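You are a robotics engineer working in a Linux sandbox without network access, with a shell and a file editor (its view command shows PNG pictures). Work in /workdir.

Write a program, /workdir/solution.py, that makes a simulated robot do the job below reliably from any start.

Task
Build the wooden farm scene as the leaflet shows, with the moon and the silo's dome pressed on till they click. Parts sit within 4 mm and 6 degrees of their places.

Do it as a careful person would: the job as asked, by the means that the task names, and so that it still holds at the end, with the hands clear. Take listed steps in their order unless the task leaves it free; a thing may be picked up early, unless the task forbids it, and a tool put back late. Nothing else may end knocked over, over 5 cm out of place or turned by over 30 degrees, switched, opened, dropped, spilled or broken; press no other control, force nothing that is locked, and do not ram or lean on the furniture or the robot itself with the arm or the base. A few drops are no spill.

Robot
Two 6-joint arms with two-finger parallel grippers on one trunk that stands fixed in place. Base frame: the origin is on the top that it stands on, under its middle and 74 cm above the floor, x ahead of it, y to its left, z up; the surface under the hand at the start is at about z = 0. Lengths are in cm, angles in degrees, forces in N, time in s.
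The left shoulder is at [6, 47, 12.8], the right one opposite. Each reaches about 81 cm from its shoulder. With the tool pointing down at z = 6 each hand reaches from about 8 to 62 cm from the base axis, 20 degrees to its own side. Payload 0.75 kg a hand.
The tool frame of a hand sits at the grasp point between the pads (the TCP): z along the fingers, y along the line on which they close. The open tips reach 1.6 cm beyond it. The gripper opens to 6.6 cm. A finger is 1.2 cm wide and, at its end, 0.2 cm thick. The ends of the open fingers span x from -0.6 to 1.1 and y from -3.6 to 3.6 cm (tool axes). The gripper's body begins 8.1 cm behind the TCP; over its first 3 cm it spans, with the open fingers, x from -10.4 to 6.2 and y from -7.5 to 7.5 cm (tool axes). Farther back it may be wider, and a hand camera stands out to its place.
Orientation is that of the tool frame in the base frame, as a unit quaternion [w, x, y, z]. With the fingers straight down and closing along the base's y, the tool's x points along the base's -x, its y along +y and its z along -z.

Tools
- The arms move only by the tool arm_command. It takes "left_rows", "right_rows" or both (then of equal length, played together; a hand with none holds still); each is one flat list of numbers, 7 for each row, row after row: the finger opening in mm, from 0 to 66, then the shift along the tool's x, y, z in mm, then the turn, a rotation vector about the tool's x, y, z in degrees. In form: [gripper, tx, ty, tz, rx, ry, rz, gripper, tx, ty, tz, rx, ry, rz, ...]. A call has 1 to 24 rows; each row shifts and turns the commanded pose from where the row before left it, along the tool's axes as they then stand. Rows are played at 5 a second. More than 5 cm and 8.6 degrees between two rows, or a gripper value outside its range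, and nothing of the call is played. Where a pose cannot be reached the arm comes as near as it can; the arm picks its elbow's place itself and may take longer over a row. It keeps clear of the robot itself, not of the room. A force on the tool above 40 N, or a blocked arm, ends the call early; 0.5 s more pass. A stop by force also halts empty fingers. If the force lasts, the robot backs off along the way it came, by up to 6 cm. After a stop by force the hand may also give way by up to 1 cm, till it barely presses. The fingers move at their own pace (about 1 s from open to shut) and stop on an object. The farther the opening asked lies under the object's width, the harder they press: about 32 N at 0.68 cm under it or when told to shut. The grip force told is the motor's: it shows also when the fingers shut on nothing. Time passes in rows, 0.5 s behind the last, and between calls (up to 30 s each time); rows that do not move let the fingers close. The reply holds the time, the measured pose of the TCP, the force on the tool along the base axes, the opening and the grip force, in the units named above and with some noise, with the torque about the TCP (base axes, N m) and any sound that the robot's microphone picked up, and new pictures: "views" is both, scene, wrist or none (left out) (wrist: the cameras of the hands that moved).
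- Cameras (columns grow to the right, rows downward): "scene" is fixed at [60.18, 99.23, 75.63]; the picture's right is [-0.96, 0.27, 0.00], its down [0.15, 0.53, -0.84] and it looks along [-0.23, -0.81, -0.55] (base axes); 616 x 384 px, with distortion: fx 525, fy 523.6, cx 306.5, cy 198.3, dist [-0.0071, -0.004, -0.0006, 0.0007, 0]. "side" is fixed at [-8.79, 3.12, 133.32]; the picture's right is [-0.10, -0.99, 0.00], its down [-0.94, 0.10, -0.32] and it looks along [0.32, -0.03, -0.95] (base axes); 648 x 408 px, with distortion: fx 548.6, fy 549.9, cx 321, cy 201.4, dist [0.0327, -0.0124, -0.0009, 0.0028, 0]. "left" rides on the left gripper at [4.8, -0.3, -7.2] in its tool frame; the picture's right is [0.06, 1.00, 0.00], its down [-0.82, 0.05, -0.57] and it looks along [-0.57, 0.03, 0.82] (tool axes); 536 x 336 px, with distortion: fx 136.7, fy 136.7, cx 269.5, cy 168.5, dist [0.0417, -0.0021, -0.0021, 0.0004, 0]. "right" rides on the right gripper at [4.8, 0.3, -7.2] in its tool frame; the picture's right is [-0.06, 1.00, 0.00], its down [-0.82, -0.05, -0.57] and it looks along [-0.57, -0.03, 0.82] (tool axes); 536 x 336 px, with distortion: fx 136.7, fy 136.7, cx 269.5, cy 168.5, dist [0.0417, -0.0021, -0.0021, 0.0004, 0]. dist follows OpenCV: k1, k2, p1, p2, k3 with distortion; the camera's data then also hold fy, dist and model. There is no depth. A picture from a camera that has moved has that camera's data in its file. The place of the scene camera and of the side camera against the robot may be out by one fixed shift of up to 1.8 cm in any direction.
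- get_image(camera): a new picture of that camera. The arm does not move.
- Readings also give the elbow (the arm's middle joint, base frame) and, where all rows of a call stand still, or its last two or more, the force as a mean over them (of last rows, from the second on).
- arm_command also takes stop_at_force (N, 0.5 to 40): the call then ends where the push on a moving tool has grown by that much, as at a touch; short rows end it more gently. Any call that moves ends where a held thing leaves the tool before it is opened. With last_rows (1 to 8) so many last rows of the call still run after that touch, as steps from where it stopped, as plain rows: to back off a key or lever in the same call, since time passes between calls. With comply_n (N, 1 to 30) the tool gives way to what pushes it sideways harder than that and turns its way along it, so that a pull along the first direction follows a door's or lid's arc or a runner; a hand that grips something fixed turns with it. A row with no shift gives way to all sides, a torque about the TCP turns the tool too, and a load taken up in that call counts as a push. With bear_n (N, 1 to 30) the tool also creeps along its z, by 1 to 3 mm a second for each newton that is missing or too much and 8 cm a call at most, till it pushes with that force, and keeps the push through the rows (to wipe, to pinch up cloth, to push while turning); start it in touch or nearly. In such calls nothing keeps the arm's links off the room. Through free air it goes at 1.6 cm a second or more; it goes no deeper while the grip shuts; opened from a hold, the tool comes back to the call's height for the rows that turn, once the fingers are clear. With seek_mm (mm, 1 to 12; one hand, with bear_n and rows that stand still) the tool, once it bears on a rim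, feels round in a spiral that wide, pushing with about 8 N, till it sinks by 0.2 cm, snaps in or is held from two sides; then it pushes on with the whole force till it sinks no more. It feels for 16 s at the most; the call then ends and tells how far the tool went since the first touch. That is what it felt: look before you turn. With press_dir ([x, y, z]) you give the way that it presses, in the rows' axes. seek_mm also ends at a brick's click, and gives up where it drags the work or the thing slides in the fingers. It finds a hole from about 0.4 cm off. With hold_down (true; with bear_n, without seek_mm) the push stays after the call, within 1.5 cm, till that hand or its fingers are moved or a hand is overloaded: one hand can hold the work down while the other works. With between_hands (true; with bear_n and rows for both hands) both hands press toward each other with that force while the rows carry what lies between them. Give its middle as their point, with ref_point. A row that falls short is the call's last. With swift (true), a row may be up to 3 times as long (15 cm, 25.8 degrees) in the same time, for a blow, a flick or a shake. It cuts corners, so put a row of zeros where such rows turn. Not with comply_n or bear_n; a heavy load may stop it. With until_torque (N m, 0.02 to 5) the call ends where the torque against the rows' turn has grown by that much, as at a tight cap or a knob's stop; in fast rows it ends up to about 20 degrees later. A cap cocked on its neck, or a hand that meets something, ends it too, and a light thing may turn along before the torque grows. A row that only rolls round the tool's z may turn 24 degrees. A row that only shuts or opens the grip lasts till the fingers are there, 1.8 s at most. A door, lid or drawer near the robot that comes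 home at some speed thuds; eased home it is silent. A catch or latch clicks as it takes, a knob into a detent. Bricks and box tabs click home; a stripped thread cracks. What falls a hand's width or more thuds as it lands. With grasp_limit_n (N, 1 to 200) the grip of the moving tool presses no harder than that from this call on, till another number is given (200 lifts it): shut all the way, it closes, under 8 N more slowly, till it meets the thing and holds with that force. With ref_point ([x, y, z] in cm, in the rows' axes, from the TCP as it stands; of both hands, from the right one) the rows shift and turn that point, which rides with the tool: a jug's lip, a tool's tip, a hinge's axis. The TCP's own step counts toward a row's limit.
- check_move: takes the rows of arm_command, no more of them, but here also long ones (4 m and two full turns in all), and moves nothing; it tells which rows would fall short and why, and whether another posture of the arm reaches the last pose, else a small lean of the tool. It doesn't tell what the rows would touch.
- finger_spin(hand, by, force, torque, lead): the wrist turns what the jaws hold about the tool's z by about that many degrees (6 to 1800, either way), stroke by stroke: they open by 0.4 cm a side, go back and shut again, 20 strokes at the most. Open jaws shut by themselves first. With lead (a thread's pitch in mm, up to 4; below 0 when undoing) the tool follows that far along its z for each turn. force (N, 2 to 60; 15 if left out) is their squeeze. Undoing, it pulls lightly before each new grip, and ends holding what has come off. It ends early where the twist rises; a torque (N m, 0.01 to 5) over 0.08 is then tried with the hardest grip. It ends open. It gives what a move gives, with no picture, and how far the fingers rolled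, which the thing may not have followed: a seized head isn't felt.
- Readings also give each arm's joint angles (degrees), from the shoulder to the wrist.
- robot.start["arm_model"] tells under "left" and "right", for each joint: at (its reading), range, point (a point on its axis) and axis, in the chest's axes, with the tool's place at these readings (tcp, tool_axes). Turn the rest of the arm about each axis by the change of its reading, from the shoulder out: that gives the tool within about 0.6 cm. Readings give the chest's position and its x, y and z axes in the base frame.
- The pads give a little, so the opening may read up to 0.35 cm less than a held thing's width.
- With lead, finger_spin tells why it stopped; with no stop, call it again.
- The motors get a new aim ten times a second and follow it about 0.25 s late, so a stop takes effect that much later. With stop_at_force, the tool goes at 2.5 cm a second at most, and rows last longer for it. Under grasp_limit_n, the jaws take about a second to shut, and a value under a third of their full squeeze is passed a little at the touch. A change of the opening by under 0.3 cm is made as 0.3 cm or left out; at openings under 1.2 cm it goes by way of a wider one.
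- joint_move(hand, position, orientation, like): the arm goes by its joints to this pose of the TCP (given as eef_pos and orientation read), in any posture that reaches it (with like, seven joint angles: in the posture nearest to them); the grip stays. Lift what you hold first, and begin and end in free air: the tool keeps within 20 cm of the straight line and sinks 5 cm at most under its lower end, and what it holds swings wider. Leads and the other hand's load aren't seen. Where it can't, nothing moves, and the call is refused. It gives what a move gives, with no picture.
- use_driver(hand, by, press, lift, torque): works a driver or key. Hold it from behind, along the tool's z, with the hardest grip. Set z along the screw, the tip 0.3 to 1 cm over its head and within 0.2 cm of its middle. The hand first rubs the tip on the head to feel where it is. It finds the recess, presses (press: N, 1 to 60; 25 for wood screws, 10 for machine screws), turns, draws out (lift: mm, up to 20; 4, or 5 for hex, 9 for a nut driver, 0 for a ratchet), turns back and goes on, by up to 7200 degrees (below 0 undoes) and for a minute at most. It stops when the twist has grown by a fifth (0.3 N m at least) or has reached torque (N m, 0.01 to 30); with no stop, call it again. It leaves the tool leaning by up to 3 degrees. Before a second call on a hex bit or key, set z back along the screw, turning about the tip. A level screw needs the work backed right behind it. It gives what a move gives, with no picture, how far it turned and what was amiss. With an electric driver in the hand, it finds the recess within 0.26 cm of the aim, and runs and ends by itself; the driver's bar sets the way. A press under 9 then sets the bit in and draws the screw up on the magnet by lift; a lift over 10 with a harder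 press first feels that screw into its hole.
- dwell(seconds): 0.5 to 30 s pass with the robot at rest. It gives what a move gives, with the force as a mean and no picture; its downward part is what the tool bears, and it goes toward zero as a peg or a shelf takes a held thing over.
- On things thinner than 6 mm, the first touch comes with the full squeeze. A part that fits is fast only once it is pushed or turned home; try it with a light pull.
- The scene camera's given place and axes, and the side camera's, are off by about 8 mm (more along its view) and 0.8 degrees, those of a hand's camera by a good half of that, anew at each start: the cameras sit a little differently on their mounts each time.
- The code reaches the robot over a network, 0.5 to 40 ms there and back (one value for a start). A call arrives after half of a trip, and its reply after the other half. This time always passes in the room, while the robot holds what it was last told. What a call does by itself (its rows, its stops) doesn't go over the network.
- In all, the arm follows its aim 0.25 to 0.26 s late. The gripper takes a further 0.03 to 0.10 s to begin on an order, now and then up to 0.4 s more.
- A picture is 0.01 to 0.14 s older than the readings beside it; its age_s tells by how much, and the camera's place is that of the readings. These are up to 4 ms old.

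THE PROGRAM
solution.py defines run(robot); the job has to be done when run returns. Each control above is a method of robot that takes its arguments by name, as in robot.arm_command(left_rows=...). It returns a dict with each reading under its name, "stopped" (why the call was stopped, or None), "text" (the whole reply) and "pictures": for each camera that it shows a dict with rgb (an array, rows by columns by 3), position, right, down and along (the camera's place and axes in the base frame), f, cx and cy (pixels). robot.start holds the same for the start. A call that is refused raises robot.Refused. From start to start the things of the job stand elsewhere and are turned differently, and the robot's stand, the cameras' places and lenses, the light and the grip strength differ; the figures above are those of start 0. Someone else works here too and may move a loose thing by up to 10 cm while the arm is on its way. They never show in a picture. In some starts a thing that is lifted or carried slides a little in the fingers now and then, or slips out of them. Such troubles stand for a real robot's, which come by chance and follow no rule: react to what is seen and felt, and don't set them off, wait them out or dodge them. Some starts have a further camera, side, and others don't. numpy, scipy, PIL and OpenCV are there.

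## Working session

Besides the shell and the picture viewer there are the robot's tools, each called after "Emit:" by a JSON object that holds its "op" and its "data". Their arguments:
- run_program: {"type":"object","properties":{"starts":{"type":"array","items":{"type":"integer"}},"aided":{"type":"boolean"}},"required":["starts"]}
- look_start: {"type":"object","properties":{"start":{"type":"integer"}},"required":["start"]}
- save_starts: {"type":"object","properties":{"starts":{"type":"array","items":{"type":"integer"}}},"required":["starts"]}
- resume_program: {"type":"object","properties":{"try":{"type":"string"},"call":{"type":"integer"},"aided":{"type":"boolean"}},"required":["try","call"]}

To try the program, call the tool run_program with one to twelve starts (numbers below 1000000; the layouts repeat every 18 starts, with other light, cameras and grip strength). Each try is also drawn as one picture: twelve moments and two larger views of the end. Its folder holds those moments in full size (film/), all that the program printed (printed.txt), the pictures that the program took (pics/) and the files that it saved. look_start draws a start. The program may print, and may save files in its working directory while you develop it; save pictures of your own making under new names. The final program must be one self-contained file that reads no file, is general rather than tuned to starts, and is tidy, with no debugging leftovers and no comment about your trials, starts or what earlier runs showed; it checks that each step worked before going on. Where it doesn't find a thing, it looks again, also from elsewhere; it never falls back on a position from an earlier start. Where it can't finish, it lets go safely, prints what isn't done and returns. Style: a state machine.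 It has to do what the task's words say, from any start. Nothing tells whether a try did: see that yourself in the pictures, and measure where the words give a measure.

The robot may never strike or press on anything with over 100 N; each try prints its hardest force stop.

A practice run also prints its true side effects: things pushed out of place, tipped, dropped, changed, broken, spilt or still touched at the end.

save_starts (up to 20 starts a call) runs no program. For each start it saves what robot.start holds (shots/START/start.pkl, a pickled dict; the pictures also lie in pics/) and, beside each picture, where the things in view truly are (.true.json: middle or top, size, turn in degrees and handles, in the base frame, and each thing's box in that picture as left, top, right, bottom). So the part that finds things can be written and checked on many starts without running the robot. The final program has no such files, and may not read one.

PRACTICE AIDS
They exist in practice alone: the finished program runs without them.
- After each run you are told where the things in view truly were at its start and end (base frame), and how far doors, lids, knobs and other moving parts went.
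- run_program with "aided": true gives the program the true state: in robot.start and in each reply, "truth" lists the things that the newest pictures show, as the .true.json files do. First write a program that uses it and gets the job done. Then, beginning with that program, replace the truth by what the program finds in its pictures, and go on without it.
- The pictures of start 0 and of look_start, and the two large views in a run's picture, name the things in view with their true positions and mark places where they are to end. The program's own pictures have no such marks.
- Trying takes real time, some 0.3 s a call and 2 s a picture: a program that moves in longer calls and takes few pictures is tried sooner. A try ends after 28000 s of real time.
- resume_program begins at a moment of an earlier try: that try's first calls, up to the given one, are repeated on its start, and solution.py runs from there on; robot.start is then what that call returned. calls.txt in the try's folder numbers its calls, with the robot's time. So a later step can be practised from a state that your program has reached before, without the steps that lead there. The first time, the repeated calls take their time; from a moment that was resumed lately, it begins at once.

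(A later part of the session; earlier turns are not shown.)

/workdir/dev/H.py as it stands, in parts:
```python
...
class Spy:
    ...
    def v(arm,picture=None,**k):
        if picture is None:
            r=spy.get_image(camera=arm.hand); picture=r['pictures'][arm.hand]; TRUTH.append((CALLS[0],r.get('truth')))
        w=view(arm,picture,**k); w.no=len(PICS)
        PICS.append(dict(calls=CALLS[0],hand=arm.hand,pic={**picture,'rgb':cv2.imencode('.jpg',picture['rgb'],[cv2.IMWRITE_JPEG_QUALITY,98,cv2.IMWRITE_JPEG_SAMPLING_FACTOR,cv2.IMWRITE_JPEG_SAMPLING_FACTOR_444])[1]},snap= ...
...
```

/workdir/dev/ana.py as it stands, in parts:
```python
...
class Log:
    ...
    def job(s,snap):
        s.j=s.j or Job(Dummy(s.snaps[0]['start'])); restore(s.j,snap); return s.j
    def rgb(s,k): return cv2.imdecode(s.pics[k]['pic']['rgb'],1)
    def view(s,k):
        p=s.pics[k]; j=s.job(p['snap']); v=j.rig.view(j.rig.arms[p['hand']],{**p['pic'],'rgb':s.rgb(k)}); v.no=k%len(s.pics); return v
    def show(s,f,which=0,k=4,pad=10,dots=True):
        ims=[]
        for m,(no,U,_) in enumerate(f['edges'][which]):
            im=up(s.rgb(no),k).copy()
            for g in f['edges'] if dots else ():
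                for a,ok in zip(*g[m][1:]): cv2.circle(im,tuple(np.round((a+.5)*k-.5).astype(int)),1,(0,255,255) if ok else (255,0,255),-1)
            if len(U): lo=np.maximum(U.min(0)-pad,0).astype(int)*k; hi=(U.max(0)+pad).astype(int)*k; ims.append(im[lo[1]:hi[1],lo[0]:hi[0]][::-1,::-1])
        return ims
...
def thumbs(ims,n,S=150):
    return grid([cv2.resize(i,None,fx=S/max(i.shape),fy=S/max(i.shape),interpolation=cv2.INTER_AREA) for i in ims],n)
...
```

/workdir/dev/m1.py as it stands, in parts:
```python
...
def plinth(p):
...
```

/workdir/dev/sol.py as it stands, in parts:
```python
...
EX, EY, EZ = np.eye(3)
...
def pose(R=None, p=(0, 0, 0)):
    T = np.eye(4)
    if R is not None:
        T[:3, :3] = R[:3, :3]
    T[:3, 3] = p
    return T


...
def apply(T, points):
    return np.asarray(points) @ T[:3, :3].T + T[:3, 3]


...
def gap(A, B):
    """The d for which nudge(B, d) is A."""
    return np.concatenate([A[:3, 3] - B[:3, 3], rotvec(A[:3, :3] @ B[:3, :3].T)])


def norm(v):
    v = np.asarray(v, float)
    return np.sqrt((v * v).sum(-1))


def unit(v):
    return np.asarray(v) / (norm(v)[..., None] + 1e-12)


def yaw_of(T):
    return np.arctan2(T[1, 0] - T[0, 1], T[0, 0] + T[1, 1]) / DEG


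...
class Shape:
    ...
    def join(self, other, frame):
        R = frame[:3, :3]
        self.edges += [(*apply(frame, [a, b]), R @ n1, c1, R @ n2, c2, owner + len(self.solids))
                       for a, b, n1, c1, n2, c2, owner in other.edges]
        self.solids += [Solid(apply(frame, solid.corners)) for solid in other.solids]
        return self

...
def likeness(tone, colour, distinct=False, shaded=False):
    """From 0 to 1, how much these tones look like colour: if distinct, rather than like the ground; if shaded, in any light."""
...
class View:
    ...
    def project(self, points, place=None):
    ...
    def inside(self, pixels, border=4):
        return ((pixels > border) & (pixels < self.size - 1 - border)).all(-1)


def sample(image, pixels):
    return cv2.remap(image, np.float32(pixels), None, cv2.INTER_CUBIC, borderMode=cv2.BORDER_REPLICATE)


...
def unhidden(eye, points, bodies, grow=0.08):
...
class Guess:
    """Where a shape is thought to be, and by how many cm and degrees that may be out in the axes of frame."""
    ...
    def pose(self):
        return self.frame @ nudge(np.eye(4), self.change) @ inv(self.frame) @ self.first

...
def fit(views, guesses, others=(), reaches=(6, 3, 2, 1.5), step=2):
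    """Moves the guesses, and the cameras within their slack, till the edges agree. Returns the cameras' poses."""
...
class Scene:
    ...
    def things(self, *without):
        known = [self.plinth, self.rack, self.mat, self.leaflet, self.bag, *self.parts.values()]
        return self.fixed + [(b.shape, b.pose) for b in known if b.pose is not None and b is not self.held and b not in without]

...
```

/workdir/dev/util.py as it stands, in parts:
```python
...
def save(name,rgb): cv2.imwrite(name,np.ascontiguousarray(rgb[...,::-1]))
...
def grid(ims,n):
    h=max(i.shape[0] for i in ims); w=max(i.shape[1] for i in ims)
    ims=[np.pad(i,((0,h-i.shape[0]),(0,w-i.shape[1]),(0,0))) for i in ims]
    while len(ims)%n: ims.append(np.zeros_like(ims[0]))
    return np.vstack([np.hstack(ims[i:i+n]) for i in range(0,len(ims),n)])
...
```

```bash
cd /workdir/dev; ./w 040_start90 400 460 'stick|pq' 130 | head -50; ./w 040_start90 453 620 'stick|pq' 130 | tail -22; cat > y.py <<'E'
from ana import *
L=Log('040_start90')
F=[f for f in L.fits if 453<f['calls']<=500 and f['by']=='measure' and len(f['poses'])>1]
ims=[]
for f in F[:4]: ims+=L.show(f,pad=25); print(f['calls'])
save('/tmp/a.png',thumbs(ims[:8],4,260))
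E
python3 y.py
```

```text
== HAND_OVER ploughed hill call 417
in hand 0.81 165.00 [0.07 0.03 0.02 -0.56 0.03 -0.42]
again 0.82 49.14 58.75 [-0.25 0.08 0. -0.18 -0.41 1.12]
grip 0.49 [-0.01 0.04 0.09 -0.16 -0.04 0.23]
== CARRY ploughed hill call 449
== INSERT ploughed hill call 453
in hand 0.85 188.00 [0.03 -0.07 -0.05 0.04 -0.19 -0.63]
measure 0.85 [-0.03 -0.07 0.09 -0.14 0.23 -0.66] 0.92 [0.05 0.06 0.07 0.01 -0.35 0.32]
hop [0.01 -0.03 0.21] [-0.05 0.08 -1.13]
in hand 0.87 135.25 [0.13 -0. -0.04 0.26 -0.19 0.16]
measure 0.83 [0.2 -0.07 0.01 -0.14 -0.04 -0.6] 0.48 [-0.16 0.61 -0.02 0.72 0.24 0.3]
NB not in [0.75 0.18 -0.06] 0.78 0.53
in hand 0.80 188.25 [0.04 -0.02 -0.04 -0.02 -0.68 -0.26]
measure 0.83 [-0.33 -0.06 0.05 0.05 0.41 -1.] 0.90 [0.13 -0.66 0.03 -0.7 -0.26 -0.62]
hop [0.07 -0. 0.11] [-0.01 0.02 -1.21]
in hand 0.86 123.25 [0.12 0.01 -0.04 0.2 -0.34 0.07]
measure 0.84 [0.19 -0.07 -0. -0.11 0. -0.68] 0.47 [-0.22 0.56 -0.05 0.74 0.41 0.58]
NB not in [0.76 0.15 -0.09] 0.77 0.61
in hand 0.83 188.50 [-0.08 -0.02 -0.05 -0.13 -0.47 -0.12]
measure 0.84 [-0.23 -0.07 0.11 0.1 0.7 -0.81] 0.90 [0.14 -0.62 0.03 -0.83 -0.33 -0.73]
hop [-0.01 -0.08 0.22] [-0.09 0.15 -1.19]
in hand 0.85 120.25 [0.11 0.01 -0.06 -0.19 0.3 0.26]
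measure 0.81 [0.16 -0.07 0.01 -0.31 0.44 -0.25] 0.47 [-0.17 0.56 -0.04 0.68 0.46 0.67]
NB not in [0.77 0.2 -0.12] 0.77 1.14
in hand 0.79 188.50 [-0.07 -0.01 -0.05 0.05 -0.92 -0.59]
measure 0.79 [-0.22 -0.06 0.11 -0.16 0.3 -1.] 0.91 [0.19 -0.55 0.08 -0.51 -0.45 -0.78]
hop [0.02 -0.11 0.18] [-0.06 0.11 -1.13]
in hand 0.84 133.25 [0.13 -0. -0.07 -0.1 0.47 0.38]
measure 0.78 [0.17 -0.07 0. -0.41 0.23 -0.47] 0.48 [-0.18 0.58 -0.02 0.74 0.39 0.56]
NB not in [0.81 0.18 -0.1] 0.82 1.36
in hand 0.75 204.25 [-0.04 -0.02 -0.06 -0.48 -0.83 -0.38]
measure 0.76 [-0.25 -0.07 0.11 -0.8 0.35 -1.01] 0.90 [0.16 -0.61 0.05 -0.76 -0.41 -0.59]
hop [0.04 0.05 0.2] [-0.17 0.33 0.11]
in hand 0.81 186.75 [0.09 -0.02 -0.04 -0.05 -0.45 0.33]
measure 0.79 [-0.1 -0.08 0.07 -0.4 0.59 -0.42] 0.90 [-0.02 0.01 -0.02 -0.03 -0. 0.02]
hop [0. -0.04 0.2] [-0.01 0.01 -1.16]
in hand 0.84 129.50 [0.12 0.01 -0.06 0.34 -0.29 -0.21]
measure 0.83 [0.21 -0.06 -0.02 -0.2 -0.03 -0.69] 0.47 [-0.12 0.6 -0.08 0.64 0.15 0.12]
NB not in [0.78 0.14 -0.02] 0.83 0.99
in hand 0.77 188.50 [-0.1 -0.02 -0.06 -0.07 -0.27 -0.14]
measure 0.78 [-0.28 -0.07 0.11 0.2 0.53 -0.79] 0.89 [0.15 -0.62 0.07 -0.63 -0.24 -0.39]
hop [0.06 0.03 0.21] [-0.05 0.14 -1.11]
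in hand 0.84 125.25 [0.16 0.02 -0.04 -0.16 0.49 0.23]
measure 0.82 [0.21 -0.06 0.01 -0.34 -0.12 -0.32] 0.47 [-0.17 0.58 -0.07 0.66 0.24 0.24]
NB not in [0.77 0.18 -0.08] 0.80 0.53
in hand 0.82 325.25 [-0.03 -0.02 -0.03 -0.25 -0.27 -0.51]
measure 0.74 [-0.22 -0.05 0.07 -0.43 0.07 -1.21] 0.91 [0.12 -0.6 0.07 -0.66 -0.18 -0.26]
hop [0.04 -0.02 0.24] [-0.04 0.1 -1.2]
in hand 0.81 120.75 [0.06 -0. -0.06 -0.06 0.76 0.24]
measure 0.77 [0.13 -0.05 -0.01 0.2 0.5 -0.5] 0.55 [-0.11 0.62 -0.09 0.59 0.12 0.21]
NB not in [0.77 0.18 -0.08] 0.80 0.53
in hand 0.82 325.25 [-0.03 -0.02 -0.03 -0.25 -0.27 -0.51]
measure 0.74 [-0.22 -0.05 0.07 -0.43 0.07 -1.21] 0.91 [0.12 -0.6 0.07 -0.66 -0.18 -0.26]
hop [0.04 -0.02 0.24] [-0.04 0.1 -1.2]
in hand 0.81 120.75 [0.06 -0. -0.06 -0.06 0.76 0.24]
measure 0.77 [0.13 -0.05 -0.01 0.2 0.5 -0.5] 0.55 [-0.11 0.62 -0.09 0.59 0.12 0.21]
NB not in [0.86 0.24 -0.08] 0.86 1.49
in hand 0.72 184.75 [-0.07 -0.03 -0.02 -0.34 -0.61 -0.32]
measure 0.71 [-0.18 -0.08 0.09 -0.18 0.1 -0.94] 0.89 [0.07 -0.67 0.09 -0.56 -0.09 -0.32]
hop [0.06 0.03 0.16] [0.18 0.44 -1.11]
in hand 0.76 139.00 [0.32 0.01 -0.23 0. -7.47 0.03]
measure 0.73 [0.07 -0.04 0.04 0.25 0.01 -0.66] 0.55 [-0.01 0.9 -0.07 0.51 0.12 0.6]
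NB not in [0.81 0.33 0.67] 1.39 8.12
in hand 0.74 175.25 [-0.19 -0.02 -0.02 -0.34 -0.42 -0.28]
measure 0.70 [0.21 -0.07 0.08 0.12 0.1 -0.57] 0.54 [-0.15 -0.13 0.01 0.23 0.37 0.69]
hop [0.08 -0.14 0.02] [0.01 -0.04 0.02]
in hand 0.76 190.00 [-0.03 -0.02 -0.02 -0.54 -0.76 -0.04]
measure 0.78 [-0.25 -0.07 0.05 -0.53 0.2 -0.91] 0.90 [0.28 -0.54 0.04 -0.83 -0.49 -0.91]
hop [0.02 -0.04 0.12] [-0.1 0.12 -1.17]
in hand 0.80 104.25 [0.09 0. -0.06 -0.28 1.01 0.12]
measure 0.80 [-0.14 -0.05 0.01 -0.05 0.43 -0.56] 0.85 [0.05 -0.01 0. 0. -0.03 -0.19]
gone in [0.02 0.1 -0.02] 0.10 0.89
457
471
474
490
```

View /tmp/a.png

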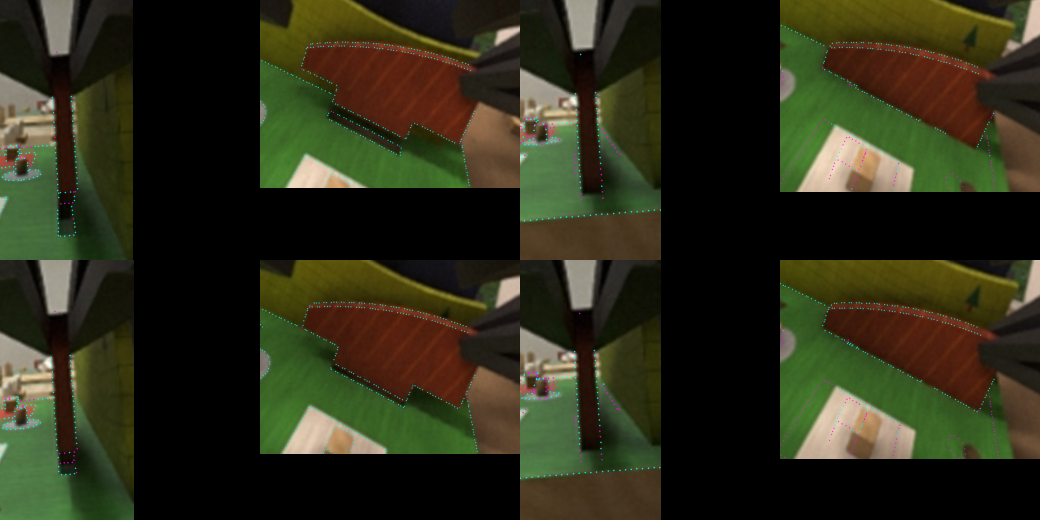

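```bash
cd /workdir/dev; cat > y.py <<'E'
from ana import *
L=Log('040_start90')
s1=L.snaps[2]; j=L.job(s1); cal={a.hand:(a.offsets,a.mount) for a in j.arms}; P=j.plinth.pose; ims=[]
for name,n,pts in (('front',-EY,lambda A,Z:np.dstack([A,A*0-9.2,Z])),('right',EX,lambda A,Z:np.dstack([A*0+12,A,Z])),('left',-EX,lambda A,Z:np.dstack([A*0-12,A,Z])),('back',EY,lambda A,Z:np.dstack([A,A*0+9.2,Z]))):
    best=[]
    for k in range(2,110):
        p=L.pics[k]; p['snap']['arms'][p['hand']].update(offsets=cal[p['hand']][0],mount=cal[p['hand']][1]); v=L.view(k); c=apply(P,n*10-EZ); d=v.pose[:3,3]-c
        if v.inside(v.project(c),30) and unhidden(v.pose[:3,3],c[None],v.screens)[0]: best.append((unit(d)@P[:3,:3]@n/norm(d),k))
    k=max(best)[1]; v=L.view(k); A,Z=np.meshgrid(np.arange(-13,13,.05),np.arange(1.5,-4,-.05))
    im=sample(L.rgb(k),v.project(apply(P,pts(A,Z)))); im[(abs(Z)<.02)|(abs(Z+1.2)<.02)|(abs(Z+2.6)<.02)]=np.where((A[0]%2<.3)[:,None].repeat(3,1)[np.tile(np.arange(A.shape[1]),3)],255,im[(abs(Z)<.02)|(abs(Z+1.2)<.02)|(abs(Z+2.6)<.02)]); ims.append(im)
save('/tmp/a.png',grid(ims,2))
E
python3 y.py
```

```text
(no output)
```

View /tmp/a.png

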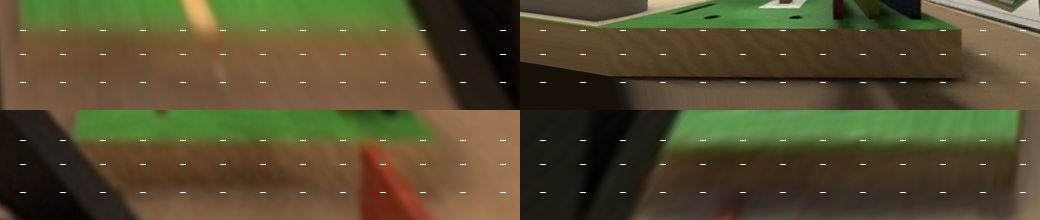

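```bash
cd /workdir/dev; cat > y.py <<'E'
from ana import *
for r,lo,hi in (('040_start90',453,520),('040_start92',418,445),('040_start87',542,600),('040_start89',428,470)):
  L=Log(r)
  for k,p in enumerate(L.pics[:-1]):
    q=L.pics[k+1]
    if lo<p['calls']<hi and q['calls']==p['calls']+1 and p['snap']['arms'][p['hand']]['load']:
        V=[L.view(k),L.view(k+1)]; j=L.j; S=j.scene; part=j.part; o=[]
        for slack,reaches in (((.1,.25),(8,5,3,3,2,1.5)),((.1,.25),(3,3,2,1.5)),((.3,.6),(8,5,3,3,2,1.5)),((.3,.6),(3,3,2,1.5))):
            V[0].slack,V[1].slack=(.01,.03),slack
            g=Guess(j.plinth.shape,j.plinth.pose,(0.4, 0.4, 0.15, 0.3, 0.3, 1)); pl=fit(V,[g],S.things(part,j.plinth)+[(part.shape,part.pose)],reaches)
            o.append(f'{g.quality:.2f} {g.change[:3]} {norm(gap(pl[1],V[1].pose)[:3]):.2f}')
        print(r[-2:],p['calls'],*o,sep=' | ')
E
python3 y.py
```

```text
90 | 456 | 0.91 [0.06 0.06 0.07] 0.24 | 0.91 [0.06 0.06 0.07] 0.24 | 0.91 [0.05 0.07 0.06] 0.27 | 0.91 [0.05 0.07 0.06] 0.27
90 | 470 | 0.77 [-0.16  0.59 -0.01] 0.53 | 0.85 [0.06 0.   0.05] 0.30 | 0.78 [-0.24  0.57 -0.04] 0.50 | 0.85 [0.06 0.01 0.04] 0.33
90 | 473 | 0.89 [ 0.13 -0.66  0.02] 0.25 | 0.56 [ 0.13 -0.64  0.02] 0.49 | 0.89 [ 0.13 -0.65  0.02] 0.28 | 0.57 [ 0.13 -0.65  0.02] 0.83
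90 | 489 | 0.77 [-0.2   0.55 -0.04] 0.48 | 0.84 [ 0.02 -0.02 -0.01] 0.26 | 0.77 [-0.26  0.54 -0.08] 0.47 | 0.84 [ 0.02 -0.01 -0.01] 0.28
90 | 492 | 0.90 [ 0.15 -0.61  0.03] 0.25 | 0.56 [ 0.15 -0.6   0.03] 0.43 | 0.90 [ 0.14 -0.61  0.03] 0.29 | 0.57 [ 0.14 -0.61  0.03] 0.89
90 | 508 | 0.77 [-0.14  0.58 -0.02] 0.48 | 0.84 [0.07 0.03 0.02] 0.28 | 0.77 [-0.2   0.58 -0.05] 0.47 | 0.84 [0.07 0.03 0.02] 0.31
90 | 511 | 0.91 [ 0.2  -0.55  0.08] 0.27 | 0.58 [ 0.2  -0.54  0.09] 0.41 | 0.91 [ 0.2  -0.55  0.08] 0.30 | 0.58 [ 0.2  -0.55  0.08] 0.62
92 | 421 | 0.89 [-0.02  0.04 -0.04] 0.20 | 0.89 [-0.02  0.04 -0.04] 0.20 | 0.89 [-0.02  0.04 -0.04] 0.24 | 0.88 [-0.02  0.04 -0.04] 0.24
92 | 436 | 0.72 [-0.19  0.43 -0.02] 0.32 | 0.80 [0.03 0.02 0.01] 0.22 | 0.72 [-0.22  0.42 -0.03] 0.30 | 0.79 [0.04 0.02 0.01] 0.26
92 | 439 | 0.88 [ 0.17 -0.47  0.05] 0.21 | 0.70 [ 0.17 -0.46  0.04] 0.38 | 0.89 [ 0.17 -0.46  0.05] 0.24 | 0.71 [ 0.17 -0.46  0.05] 0.46
87 | 545 | 0.85 [-0.05  0.17 -0.14] 0.06 | 0.85 [-0.05  0.17 -0.14] 0.06 | 0.85 [-0.06  0.17 -0.15] 0.08 | 0.85 [-0.06  0.17 -0.15] 0.09
87 | 554 | 0.86 [ 0.01 -0.02 -0.  ] 0.09 | 0.86 [ 0.01 -0.02 -0.  ] 0.09 | 0.86 [ 0.01 -0.02 -0.01] 0.12 | 0.86 [ 0.01 -0.02 -0.01] 0.12
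87 | 570 | 0.84 [ 0.07 -0.09  0.05] 0.14 | 0.83 [ 0.06 -0.09  0.05] 0.13 | 0.84 [ 0.07 -0.09  0.04] 0.17 | 0.84 [ 0.07 -0.09  0.04] 0.17
87 | 573 | 0.84 [-0.   -0.01 -0.04] 0.13 | 0.84 [-0.   -0.01 -0.04] 0.13 | 0.84 [-0.   -0.02 -0.04] 0.17 | 0.84 [-0.   -0.01 -0.04] 0.17
87 | 590 | 0.83 [ 0.04 -0.01  0.01] 0.11 | 0.83 [ 0.04 -0.01  0.01] 0.11 | 0.83 [ 0.05 -0.01  0.  ] 0.15 | 0.83 [ 0.04 -0.01  0.  ] 0.15
89 | 431 | 0.87 [-0.01  0.06  0.05] 0.13 | 0.87 [-0.01  0.06  0.05] 0.13 | 0.87 [-0.    0.06  0.05] 0.16 | 0.87 [-0.    0.06  0.05] 0.16
89 | 440 | 0.90 [-0.01  0.03  0.04] 0.08 | 0.90 [-0.01  0.03  0.04] 0.08 | 0.90 [-0.01  0.03  0.04] 0.11 | 0.90 [-0.01  0.03  0.04] 0.11
89 | 457 | 0.86 [ 0.06  0.   -0.02] 0.09 | 0.86 [ 0.06  0.   -0.02] 0.09 | 0.86 [ 0.07  0.   -0.03] 0.13 | 0.86 [ 0.07  0.   -0.03] 0.13
89 | 460 | 0.89 [ 0.   -0.03  0.01] 0.11 | 0.89 [ 0.   -0.03  0.01] 0.11 | 0.89 [ 0.01 -0.03  0.01] 0.14 | 0.89 [ 0.01 -0.03  0.01] 0.14
```

```bash
cd /workdir/dev; ./w 040_start87 520 680 'stick|pq' 130; for a in "81 680 700" "86 753 775" "90 917 940"; do set -- $a; grep 'found house roof' ../runs/040_start$1/notes.txt; ./w 040_start$1 $2 $3; done
```

```text
== PLAN green hill call 521
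plan left left False 4.05 (-4.2, 0, 5.3)
== PICK green hill call 521
again 0.85 50.88 61.75 [0. 0.01 0.01 0.02 0.07 0.02]
grip 0.47 [0.08 -0.07 0.05 0.37 -0.31 -0.27]
== CARRY green hill call 538
== INSERT green hill call 542
in hand 0.79 199.50 [-0.13 0. 0.02 0.04 -0.6 0.26]
measure 0.75 [0.02 -0.01 0.01 -0.7 0.8 0.08] 0.85 [-0.05 0.17 -0.14 0.22 0.23 0.31]
hop [-0.04 -0.07 0.13] [-0.03 0. -0.01]
in hand 0.76 200.25 [0.04 -0.01 -0.02 0.2 -0.36 0.13]
measure 0.76 [-0.03 -0.01 0.02 -0.34 0.31 0.13] 0.86 [0.01 -0.02 -0. 0.03 -0.01 -0.03]
hop [-0.03 -0.05 0.07] [-0.41 0.43 -1.28]
in hand 0.68 149.25 [-0.1 -0.08 -0.03 -0.66 -5.91 -0.47]
measure 0.70 [0.09 -0.07 -0.04 -0.06 -0.82 -0.23] 0.84 [0.07 -0.09 0.05 -0.07 0.11 -0.12]
NB not in [0.12 0.19 0.59] 0.67 7.26
in hand 0.67 183.50 [-0.04 0. -0.03 -0.65 -0.94 0.73]
measure 0.67 [0.12 -0.03 0.01 -0.28 -0.03 0.2] 0.84 [-0. -0.01 -0.04 0.04 0. -0.]
hop [-0.07 -0.11 0.17] [-0.45 0.33 -1.27]
in hand 0.69 146.25 [-0.07 -0.08 -0.02 -0.42 -5.56 -0.7]
measure 0.68 [0.08 -0.09 -0.07 -0.01 -0.56 -0.49] 0.83 [0.05 -0.01 0.01 -0. -0.03 -0.01]
gone in [0.08 0.16 0.55] 0.64 6.98
== RELEASE green hill call 591
== CHECK green hill call 599
measure 0.73 [-0.07 0.07 0.15 -0.83 -2.94 -0.41] 0.82 [-0.01 -0.02 -0.03 -0.02 -0.11 0.01]
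CHECK 0.73 [0.05 0.23 0.53] 0.63 7.42
SETBACK CHECK green hill the green hill does not sit right 
== RECOVER green hill call 601
plinth 0.79 0.79 [0.01 -0.01 0.05 -0.2 -0.15 -0.08]
== LOCATE green hill call 603
located 0.77 [-0.14 0.03 0.02 -1.75 1.24 -1.53]
measure 0.78 [-0.01 0.05 -0. 0.37 -0.21 0.15] 0.92 [-0.06 -0.01 -0.08 -0.14 -0.15 0.09]
== PLAN green hill call 613
plan left left False 4.94 (-4.2, 0, 5.3)
== PICK green hill call 613
again 0.79 45.32 56.75 [0.02 -0.02 0.02 -0.26 0.29 -0.14]
grip 0.47 [0.12 0.13 0.07 0.31 -0.07 -0.29]
== CARRY green hill call 630
== INSERT green hill call 634
in hand 0.76 204.25 [0.05 -0.01 0. 0.37 0.74 0.56]
measure 0.76 [-0.2 -0.01 -0.04 0.45 0.05 0.62] 0.86 [0.03 0.02 0.06 0.35 0.33 -0.12]
hop [-0.08 0.04 0.06] [-0. 0.12 -0.06]
in hand 0.74 212.50 [-0.06 -0.02 -0.04 0.24 -0.16 0.12]
measure 0.73 [0.03 -0.02 0.04 0.71 0.17 0.56] 0.87 [-0.03 0.01 0. 0.01 0.05 -0.08]
hop [-0.05 -0.02 0.22] [0.05 0.11 -1.2]
in hand 0.78 115.75 [0.07 0. 0.01 0.29 0.61 -0.04]
measure 0.77 [-0.08 -0.01 0.04 0.31 0.58 0.32] 0.83 [0.07 -0.02 -0. -0.11 0. 0.12]
gone in [-0.03 0.09 -0.1] 0.16 0.78
== RELEASE green hill call 665
== CHECK green hill call 673
measure 0.89 [0.02 -0.01 -0.15 0.32 -0.4 0.13] 0.84 [-0.02 0.02 -0.02 0.16 -0.02 0.05]
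CHECK 0.89 [0.01 0.07 -0.15] 0.16 0.42
== CHOOSE green hill call 675
== LOCATE house call 675
located 0.89 [-0.02 0.03 0. -0.3 -0.04 0.02]
found house roof 0.78 11 [ 19.82 -27.86   0.44] 11
== CHOOSE barn call 680
== LOCATE house roof call 680
located 0.01 [0.12 -0.23 -0. -0.74 -2.3 13.65]
around 0.80
SETBACK LOCATE house roof the house roof is not where it was 
== RECOVER house roof call 691
plinth 0.77 0.77 [-0.07 -0.03 0.01 0.53 0.13 -0.02]
== LOCATE house roof call 693
located 0.79 [-0.02 0.02 0. -0.27 -0.13 0.06]
== PLAN house roof call 699
plan right right False 1.96 (0, 0, 1.3)
== PICK house roof call 699
again 0.80 79.76 101.75 [0. -0.02 -0.02 -0.03 -0.68 -0.03]
grip 3.53 [0.06 0. 0.11 -0. -0.18 -0.34]
found house roof 0.84 10 [ 26.48 -26.22   0.63] 0
== CHOOSE barn call 753
== LOCATE house roof call 753
located 0.00 [0.01 0.01 -0.02 0. -0. -0.57]
around 0.87
SETBACK LOCATE house roof the house roof is not where it was 
== RECOVER house roof call 763
plinth 0.79 0.79 [-0.02 -0.03 0.06 -0.06 -0.02 0.05]
== LOCATE house roof call 765
located 0.87 [-0.02 0. -0. 0.01 -0.26 0.06]
== PLAN house roof call 771
plan right right False 1.79 (0, 0, 1.3)
== PICK house roof call 771
again 0.88 81.97 97.00 [0.01 -0.01 -0.01 0.34 -0.31 -0.11]
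grip 3.52 [0.06 -0.06 0.11 -0.07 0.25 0.05]
found house roof 0.86 8 [ 21.87 -30.18   0.75] 1
== CHOOSE barn call 917
== LOCATE house roof call 917
located 0.00 [-0.07 0.02 -0.03 -0. 0. 1.47]
around 0.85
SETBACK LOCATE house roof the house roof is not where it was 
== RECOVER house roof call 927
plinth 0.70 0.70 [0.13 0.06 -0.09 -0.06 0.17 0.24]
== LOCATE house roof call 929
located 0.86 [-0.01 0.02 -0. -0.22 -0.07 -0.02]
== PLAN house roof call 935
plan right right False 1.80 (0, 0, 1.3)
== PICK house roof call 935
again 0.88 75.53 89.25 [0.03 -0.03 -0.02 -0.45 0.18 -0.01]
grip 3.52 [0.11 0.03 0.09 -0.08 -0.07 0.21]
```

```bash
cd /workdir/dev; python3 - <<'E'
import glob,re,collections,numpy as np
D=collections.defaultdict(list)
for f in glob.glob('../runs/03[6]*/notes.txt')+glob.glob('../runs/040*/notes.txt'):
    for l in open(f):
        if l.startswith('=='): part=' '.join(l.split()[2:-4])
        if l.startswith('gone in'): D[part].append([float(x) for x in re.findall(r'-?\d+\.\d*',l)])
for p,v in D.items(): v=np.array(v); print(f'{p:14}','z',np.sort(v[:,2])[-3:],'xy',np.sort(np.hypot(*v[:,:2].T))[-2:].round(2),'deg',np.sort(v[:,4])[-3:])
E
cat > y.py <<'E'
from ana import *
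for r in ('040_start81','040_start86','040_start90'):
    L=Log(r); s1=[s for s in L.snaps if s['state']=='CHOOSE'][0]; T0=s1['parts']['house roof']['pose']; s2=[s for s in L.snaps if s['state']=='PLAN' and s['part']=='house roof'][0]; T1=s2['parts']['house roof']['pose']
    print(r,T0[:3,3],T1[:3,3],round(yaw_of(T0)),round(yaw_of(T1))); last=None
    for k,p in enumerate(L.pics):
        if s1['calls']<p['calls']<s2['calls']:
            v=L.view(k); q=L.j.parts['house roof']; o=[]
            for T in(T0,T1):
                c=apply(T,q.shape.centre); u=v.project(c); o.append(float(likeness(sample(v.tone,u[None,None]),'slate')[0,0]) if v.inside(u) and unhidden(v.pose[:3,3],c[None],v.screens+L.j.scene.things(q),.3)[0] else -1)
            w='old' if o[0]>.6 and o[1]<.6 else 'new' if o[1]>.6 and o[0]<.6 else None
            if w and (w,p['snap']['state'],p['snap']['part'])!=last: last=w,p['snap']['state'],p['snap']['part']; print(p['calls'],*last,end='; ')
            if w=='new': break
    print()
E
python3 y.py
```

```text
sky            z [-0.06 -0.03 -0.01] xy [0.1  0.13] deg [0.96 1.07 1.21]
wide hill      z [-0.05  0.01  0.04] xy [0.2  0.21] deg [1.67 1.8  1.96]
ploughed hill  z [0.05 0.06 0.08] xy [0.53 0.59] deg [0.98 1.18 1.29]
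green hill     z [-0.03 -0.03  0.55] xy [0.17 0.18] deg [1.54 2.02 6.98]
house          z [-0.    0.    0.01] xy [0.05 0.05] deg [1.02 1.1  1.28]
silo           z [0.03 0.03 0.19] xy [0.09 0.18] deg [1.19 1.58 1.91]
barn           z [0.02 0.06 0.1 ] xy [0.07 0.08] deg [0.88 0.94 0.99]
house roof     z [0.15 0.16 0.17] xy [0.06 0.09] deg [0.93 1.02 1.45]
dome           z [0.13 0.13 0.43] xy [0.22 0.26] deg [1.12 1.39 1.7 ]
barn roof      z [0.14 0.15 0.24] xy [0.07 0.08] deg [1.22 1.22 1.43]
tall fir       z [0.14 0.15 0.17] xy [0.22 0.25] deg [2.25 2.65 2.73]
left fir       z [0.07 0.07 0.07] xy [0.12 0.18] deg [1.44 1.86 3.69]
right fir      z [0.11 0.12 0.15] xy [0.21 0.25] deg [4.71 4.81 5.05]
autumn tree    z [0.03 0.03 0.25] xy [0.26 0.46] deg [1.64 1.95 2.46]
cow            z [-0.06 -0.04 -0.01] xy [0.15 0.16] deg [1.75 2.   2.02]
left fence     z [-0.03 -0.    0.02] xy [0.16 0.27] deg [1.61 2.13 3.19]
right fence    z [-0.02 -0.02  0.02] xy [0.09 0.16] deg [1.9  2.46 3.  ]
040_start81 [ 19.82 -27.86   0.44] [ 15.08 -23.67   0.05] 81 33
145 old LOCATE sky; 170 old INSERT sky; 196 old CHECK sky; 204 old LOCATE moon; 212 old PICK moon; 284 old LOCATE wide hill; 308 old INSERT wide hill; 333 old CHECK wide hill; 366 old HAND_OVER ploughed hill; 459 old INSERT green hill; 485 old CHECK green hill; 501 old PICK house; 554 old LOCATE silo; 557 new LOCATE silo; 
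040_start86 [ 26.48 -26.22   0.63] [ 32.33 -25.12   0.5 ] 69 65
139 old TURN None; 151 old PICK barn; 251 old LOCATE moon; 385 old INSERT wide hill; 411 old CHECK wide hill; 445 old HAND_OVER ploughed hill; 538 old INSERT green hill; 563 old CHECK green hill; 572 old LOCATE house; 600 old INSERT house; 626 old CHECK house; 633 old LOCATE silo; 640 old PICK silo; 663 new INSERT silo; 
040_start90 [ 21.87 -30.18   0.75] [ 31.17 -28.54   0.86] 36 37
231 new LOCATE moon; 
```

```bash
cd /workdir/dev; cat /tmp/bash_jobs.1000/d3d33d0f67e3/stderr | tail -5; cat > bo.py <<'E'
import pickle,numpy as np,collections
np.set_printoptions(precision=2,suppress=True,linewidth=200)
R=pickle.load(open('/tmp/bn0.pkl','rb'))+pickle.load(open('/tmp/bn1.pkl','rb')); D=collections.defaultdict(list)
for r,n,t,m,q,w,d,a,P in R:
    if t and (d>1.5 or a>20): print('WRONG',r,n,round(m,2),round(d,1),round(a))
    D[t,n].append((m,w,w/(q+1e-6),m*np.sqrt(max(w,0)/(q+1e-6))))
for (t,n),v in sorted(D.items()):
    v=np.sort(v,0); v=v[:3] if t else v[-3:]; print(t,f'{n:12}','merit',v[:,0],'weak',v[:,1],'ratio',v[:,2],'geo',v[:,3])
print([(r,n,round(m,2),round(w,2),P[:3,3].round().tolist()) for r,n,t,m,q,w,d,a,P in R if not t and m>.42])
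E
python3 bo.py | sed 's/np.float64//g'
```

```text
real	18m21.892s
user	33m39.829s
sys	0m1.792s
WRONG 75 house 0.77 0.8 180
WRONG 76 moon 0.75 0.3 21
0 house        merit [0.52 0.52 0.55] weak [0.36 0.41 0.42] ratio [0.78 0.8  0.92] geo [0.42 0.42 0.43]
0 house roof   merit [0.43 0.43 0.49] weak [0.21 0.21 0.22] ratio [0.67 0.68 0.79] geo [0.18 0.35 0.4 ]
0 left fence   merit [0.55 0.55 0.59] weak [0.37 0.38 0.48] ratio [0.78 0.79 0.89] geo [0.4  0.4  0.44]
0 moon         merit [0.52 0.53 0.58] weak [0.39 0.39 0.55] ratio [0.78 0.8  0.93] geo [0.44 0.44 0.56]
0 silo         merit [0.51 0.52 0.52] weak [0.29 0.32 0.33] ratio [0.81 0.82 0.88] geo [0.34 0.36 0.39]
1 autumn tree  merit [0.61 0.64 0.64] weak [0.5  0.51 0.56] ratio [0.69 0.74 0.75] geo [0.55 0.55 0.58]
1 barn         merit [0.68 0.69 0.74] weak [0.23 0.63 0.69] ratio [0.37 0.8  0.84] geo [0.42 0.64 0.68]
1 barn roof    merit [0.75 0.81 0.81] weak [0.62 0.64 0.67] ratio [0.77 0.79 0.81] geo [0.68 0.74 0.74]
1 dome         merit [0.84 0.86 0.88] weak [0.64 0.72 0.75] ratio [0.74 0.8  0.82] geo [0.74 0.81 0.81]
1 house        merit [0.46 0.69 0.7 ] weak [0.14 0.31 0.55] ratio [0.18 0.62 0.73] geo [0.34 0.36 0.6 ]
1 house roof   merit [0.72 0.76 0.76] weak [0.5  0.54 0.56] ratio [0.64 0.69 0.74] geo [0.63 0.65 0.65]
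1 left fir     merit [0.8  0.82 0.82] weak [0.04 0.08 0.64] ratio [0.04 0.09 0.73] geo [0.17 0.25 0.72]
1 moon         merit [0.55 0.6  0.65] weak [0.24 0.38 0.49] ratio [0.28 0.64 0.72] geo [0.42 0.48 0.51]
1 right fir    merit [0.59 0.62 0.64] weak [0.46 0.53 0.55] ratio [0.68 0.7  0.71] geo [0.48 0.54 0.57]
1 silo         merit [0.71 0.73 0.74] weak [0.09 0.44 0.55] ratio [0.1  0.73 0.78] geo [0.25 0.63 0.68]
1 tall fir     merit [0.74 0.74 0.76] weak [0.54 0.55 0.56] ratio [0.64 0.67 0.74] geo [0.64 0.66 0.67]
[('57', 'moon', (0.52), (0.34), [59.0, 19.0, 2.0]), ('57', 'left fence', (0.49), (0.01), [58.0, 20.0, 0.0]), ('63', 'moon', (0.51), (0.38), [51.0, -50.0, 0.0]), ('63', 'left fence', (0.53), (0.32), [57.0, 1.0, 4.0]), ('65', 'moon', (0.48), (0.35), [57.0, 19.0, 2.0]), ('65', 'left fence', (0.43), (0.31), [57.0, 20.0, 1.0]), ('67', 'left fence', (0.46), (0.38), [58.0, 21.0, 1.0]), ('69', 'moon', (0.5), (0.25), [58.0, 6.0, 2.0]), ('71', 'left fence', (0.45), (0.3), [58.0, -14.0, 4.0]), ('73', 'house', (0.55), (0.03), [30.0, -21.0, 4.0]), ('73', 'left fence', (0.54), (0.0), [30.0, -18.0, 2.0]), ('75', 'moon', (0.52), (0.01), [51.0, -45.0, 2.0]), ('75', 'house', (0.48), (0.21), [52.0, -21.0, 2.0]), ('75', 'silo', (0.46), (0.21), [52.0, -20.0, 0.0]), ('75', 'left fence', (0.44), (0.32), [59.0, 19.0, 0.0]), ('77', 'moon', (0.51), (0.39), [52.0, -45.0, 0.0]), ('77', 'left fence', (0.49), (0.19), [56.0, 0.0, 3.0]), ('79', 'moon', (0.45), (0.26), [47.0, -49.0, 1.0]), ('79', 'house', (0.52), (0.0), [47.0, -48.0, 2.0]), ('79', 'left fence', (0.59), (0.17), [54.0, -10.0, -0.0]), ('81', 'moon', (0.53), (0.09), [57.0, -0.0, 2.0]), ('81', 'house', (0.44), (0.24), [60.0, 8.0, 1.0]), ('81', 'left fence', (0.55), (0.25), [56.0, -7.0, 4.0]), ('83', 'moon', (0.45), (0.26), [56.0, 6.0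, 2.0]), ('83', 'house', (0.48), (0.42), [57.0, 18.0, 4.0]), ('83', 'left fence', (0.49), (0.23), [57.0, 7.0, 0.0]), ('85', 'left fence', (0.55), (0.0), [55.0, 22.0, 4.0]), ('87', 'left fence', (0.43), (0.2), [58.0, -7.0, 0.0]), ('89', 'moon', (0.44), (0.27), [59.0, 9.0, 3.0]), ('89', 'left fence', (0.5), (0.01), [14.0, -13.0, 1.0]), ('91', 'moon', (0.47), (0.39), [59.0, 4.0, 3.0]), ('91', 'house', (0.48), (0.04), [53.0, -45.0, 2.0]), ('91', 'left fence', (0.47), (0.48), [57.0, 12.0, 2.0]), ('61', 'moon', (0.5), (0.08), [47.0, -50.0, 0.0]), ('61', 'house', (0.52), (0.34), [46.0, -50.0, 0.0]), ('61', 'left fence', (0.5), (0.23), [46.0, -48.0, 1.0]), ('64', 'moon', (0.45), (0.19), [54.0, -45.0, 2.0]), ('64', 'house roof', (0.43), (0.1), [32.0, -31.0, 2.0]), ('64', 'left fence', (0.42), (0.12), [34.0, -30.0, 0.0]), ('68', 'moon', (0.49), (0.03), [53.0, -46.0, 2.0]), ('68', 'house', (0.46), (0.12), [51.0, -46.0, 0.0]), ('68', 'silo', (0.52), (0.33), [59.0, 14.0, 2.0]), ('68', 'left fence', (0.47), (0.05), [53.0, -44.0, 4.0]), ('70', 'silo', (0.43), (0.18), [59.0, -3.0, 0.0]), ('70', 'left fence', (0.43), (0.23), [57.0, 1.0, 2.0]), ('72', 'moon', (0.43), (0.03), [46.0, -49.0, 0.0]), ('72', 'silo', (0.5), (0.15), [38.0, -23.0, 1.0]), ('72', 'left fence', (0.49), (0.34), [26.0, 21.0, 2.0]), ('74', 'moon', (0.48), (0.39), [52.0, -44.0, 0.0]), ('74', 'silo', (0.49), (0.16), [58.0, -18.0, 1.0]), ('74', 'left fence', (0.48), (0.2), [57.0, -29.0, 4.0]), ('76', 'moon', (0.49), (0.26), [53.0, 2.0, 2.0]), ('76', 'house', (0.43), (0.29), [49.0, -49.0, 2.0]), ('76', 'silo', (0.43), (0.21), [52.0, -1.0, 1.0]), ('76', 'left fence', (0.51), (0.21), [54.0, 18.0, 0.0]), ('78', 'house', (0.44), (0.18), [58.0, 6.0, 1.0]), ('78', 'silo', (0.51), (0.14), [57.0, 14.0, 2.0]), ('78', 'house roof', (0.43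), (0.0), [59.0, 24.0, 3.0]), ('78', 'left fence', (0.5), (0.18), [58.0, 1.0, 1.0]), ('80', 'left fence', (0.42), (0.07), [27.0, -16.0, 4.0]), ('82', 'house', (0.52), (0.12), [34.0, -31.0, 5.0]), ('82', 'house roof', (0.49), (0.18), [32.0, -31.0, 3.0]), ('82', 'left fence', (0.52), (0.14), [33.0, -25.0, 3.0]), ('86', 'moon', (0.49), (0.27), [51.0, -45.0, 1.0]), ('86', 'left fence', (0.49), (0.37), [31.0, 26.0, 3.0]), ('88', 'moon', (0.46), (0.28), [58.0, -15.0, 0.0]), ('88', 'house', (0.45), (0.0), [57.0, -1.0, 2.0]), ('88', 'silo', (0.52), (0.23), [58.0, 5.0, 1.0]), ('88', 'left fence', (0.53), (0.26), [57.0, -12.0, 4.0]), ('90', 'moon', (0.46), (0.34), [46.0, -49.0, 1.0]), ('90', 'house', (0.43), (0.3), [46.0, -49.0, 0.0]), ('90', 'left fence', (0.45), (0.24), [38.0, -23.0, 3.0]), ('92', 'moon', (0.58), (0.55), [52.0, -44.0, 0.0]), ('92', 'house', (0.46), (0.41), [58.0, 10.0, 3.0]), ('92', 'silo', (0.45), (0.13), [56.0, -9.0, 1.0]), ('92', 'left fence', (0.42), (0.34), [57.0, 8.0, 4.0])]
```

```bash
cd /workdir/dev; python3 - <<'E'
import glob,re,collections,numpy as np,pickle
D=collections.defaultdict(list)
for f in glob.glob('../runs/03[46]*/notes.txt')+glob.glob('../runs/040*/notes.txt'):
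    for l in open(f):
        if l.startswith('=='): part=' '.join(l.split()[2:-4])
        if l.startswith('located') and float(l.split()[1])>.3: D[part].append((float(l.split()[1]),f[17:19]))
for p,v in D.items(): print(f'{p:14}',sorted(v)[:4],np.median([a for a,_ in v]))
R=pickle.load(open('/tmp/bn0.pkl','rb'))+pickle.load(open('/tmp/bn1.pkl','rb'))
print([(r,n,round(float(m),2),P[:3,3].round().tolist()) for r,n,t,m,q,w,d,a,P in R if t and m<.66])
E
```

```text
barn           [(0.74, '61'), (0.75, '75'), (0.75, '79'), (0.76, '69')] 0.82
sky            [(0.66, '84'), (0.68, '68'), (0.72, '63'), (0.73, '85')] 0.82
moon           [(0.58, '88'), (0.59, '83'), (0.63, '73'), (0.65, '66')] 0.715
wide hill      [(0.79, '84'), (0.8, '63'), (0.81, '68'), (0.82, '61')] 0.87
ploughed hill  [(0.86, '63'), (0.87, '79'), (0.87, '84'), (0.88, '68')] 0.91
green hill     [(0.77, '87'), (0.84, '63'), (0.85, '84'), (0.86, '87')] 0.9
house          [(0.55, '73'), (0.66, '83'), (0.66, '91'), (0.68, '81')] 0.79
silo           [(0.5, '89'), (0.53, '89'), (0.54, '89'), (0.55, '89')] 0.8
house roof     [(0.53, '73'), (0.64, '75'), (0.65, '75'), (0.65, '75')] 0.78
dome           [(0.84, '78'), (0.85, '69'), (0.86, '85'), (0.87, '72')] 0.91
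barn roof      [(0.73, '73'), (0.75, '69'), (0.77, '88'), (0.78, '70')] 0.86
tall fir       [(0.64, '66'), (0.7, '84'), (0.8, '73'), (0.82, '69')] 0.88
left fir       [(0.79, '69'), (0.8, '73'), (0.82, '75'), (0.84, '68')] 0.88
right fir      [(0.59, '64'), (0.62, '64'), (0.65, '82'), (0.7, '77')] 0.87
autumn tree    [(0.69, '72'), (0.74, '88'), (0.77, '71'), (0.77, '90')] 0.85
cow            [(0.64, '71'), (0.65, '76'), (0.68, '66'), (0.68, '75')] 0.71
left fence     [(0.62, '63'), (0.67, '68'), (0.67, '82'), (0.67, '84')] 0.76
right fence    [(0.62, '87'), (0.64, '63'), (0.66, '61'), (0.66, '68')] 0.73
[('87', 'moon', 0.65, [21.0, -35.0, 1.0]), ('87', 'autumn tree', 0.61, [54.0, -37.0, 0.0]), ('89', 'moon', 0.55, [27.0, -38.0, 0.0]), ('61', 'moon', 0.6, [19.0, -49.0, -0.0]), ('64', 'right fir', 0.64, [60.0, -30.0, 2.0]), ('72', 'house', 0.46, [40.0, -24.0, 1.0]), ('72', 'autumn tree', 0.64, [50.0, -31.0, 1.0]), ('82', 'right fir', 0.62, [60.0, -30.0, 2.0]), ('88', 'right fir', 0.59, [56.0, -28.0, -0.0]), ('88', 'autumn tree', 0.64, [48.0, -32.0, 1.0])]
```

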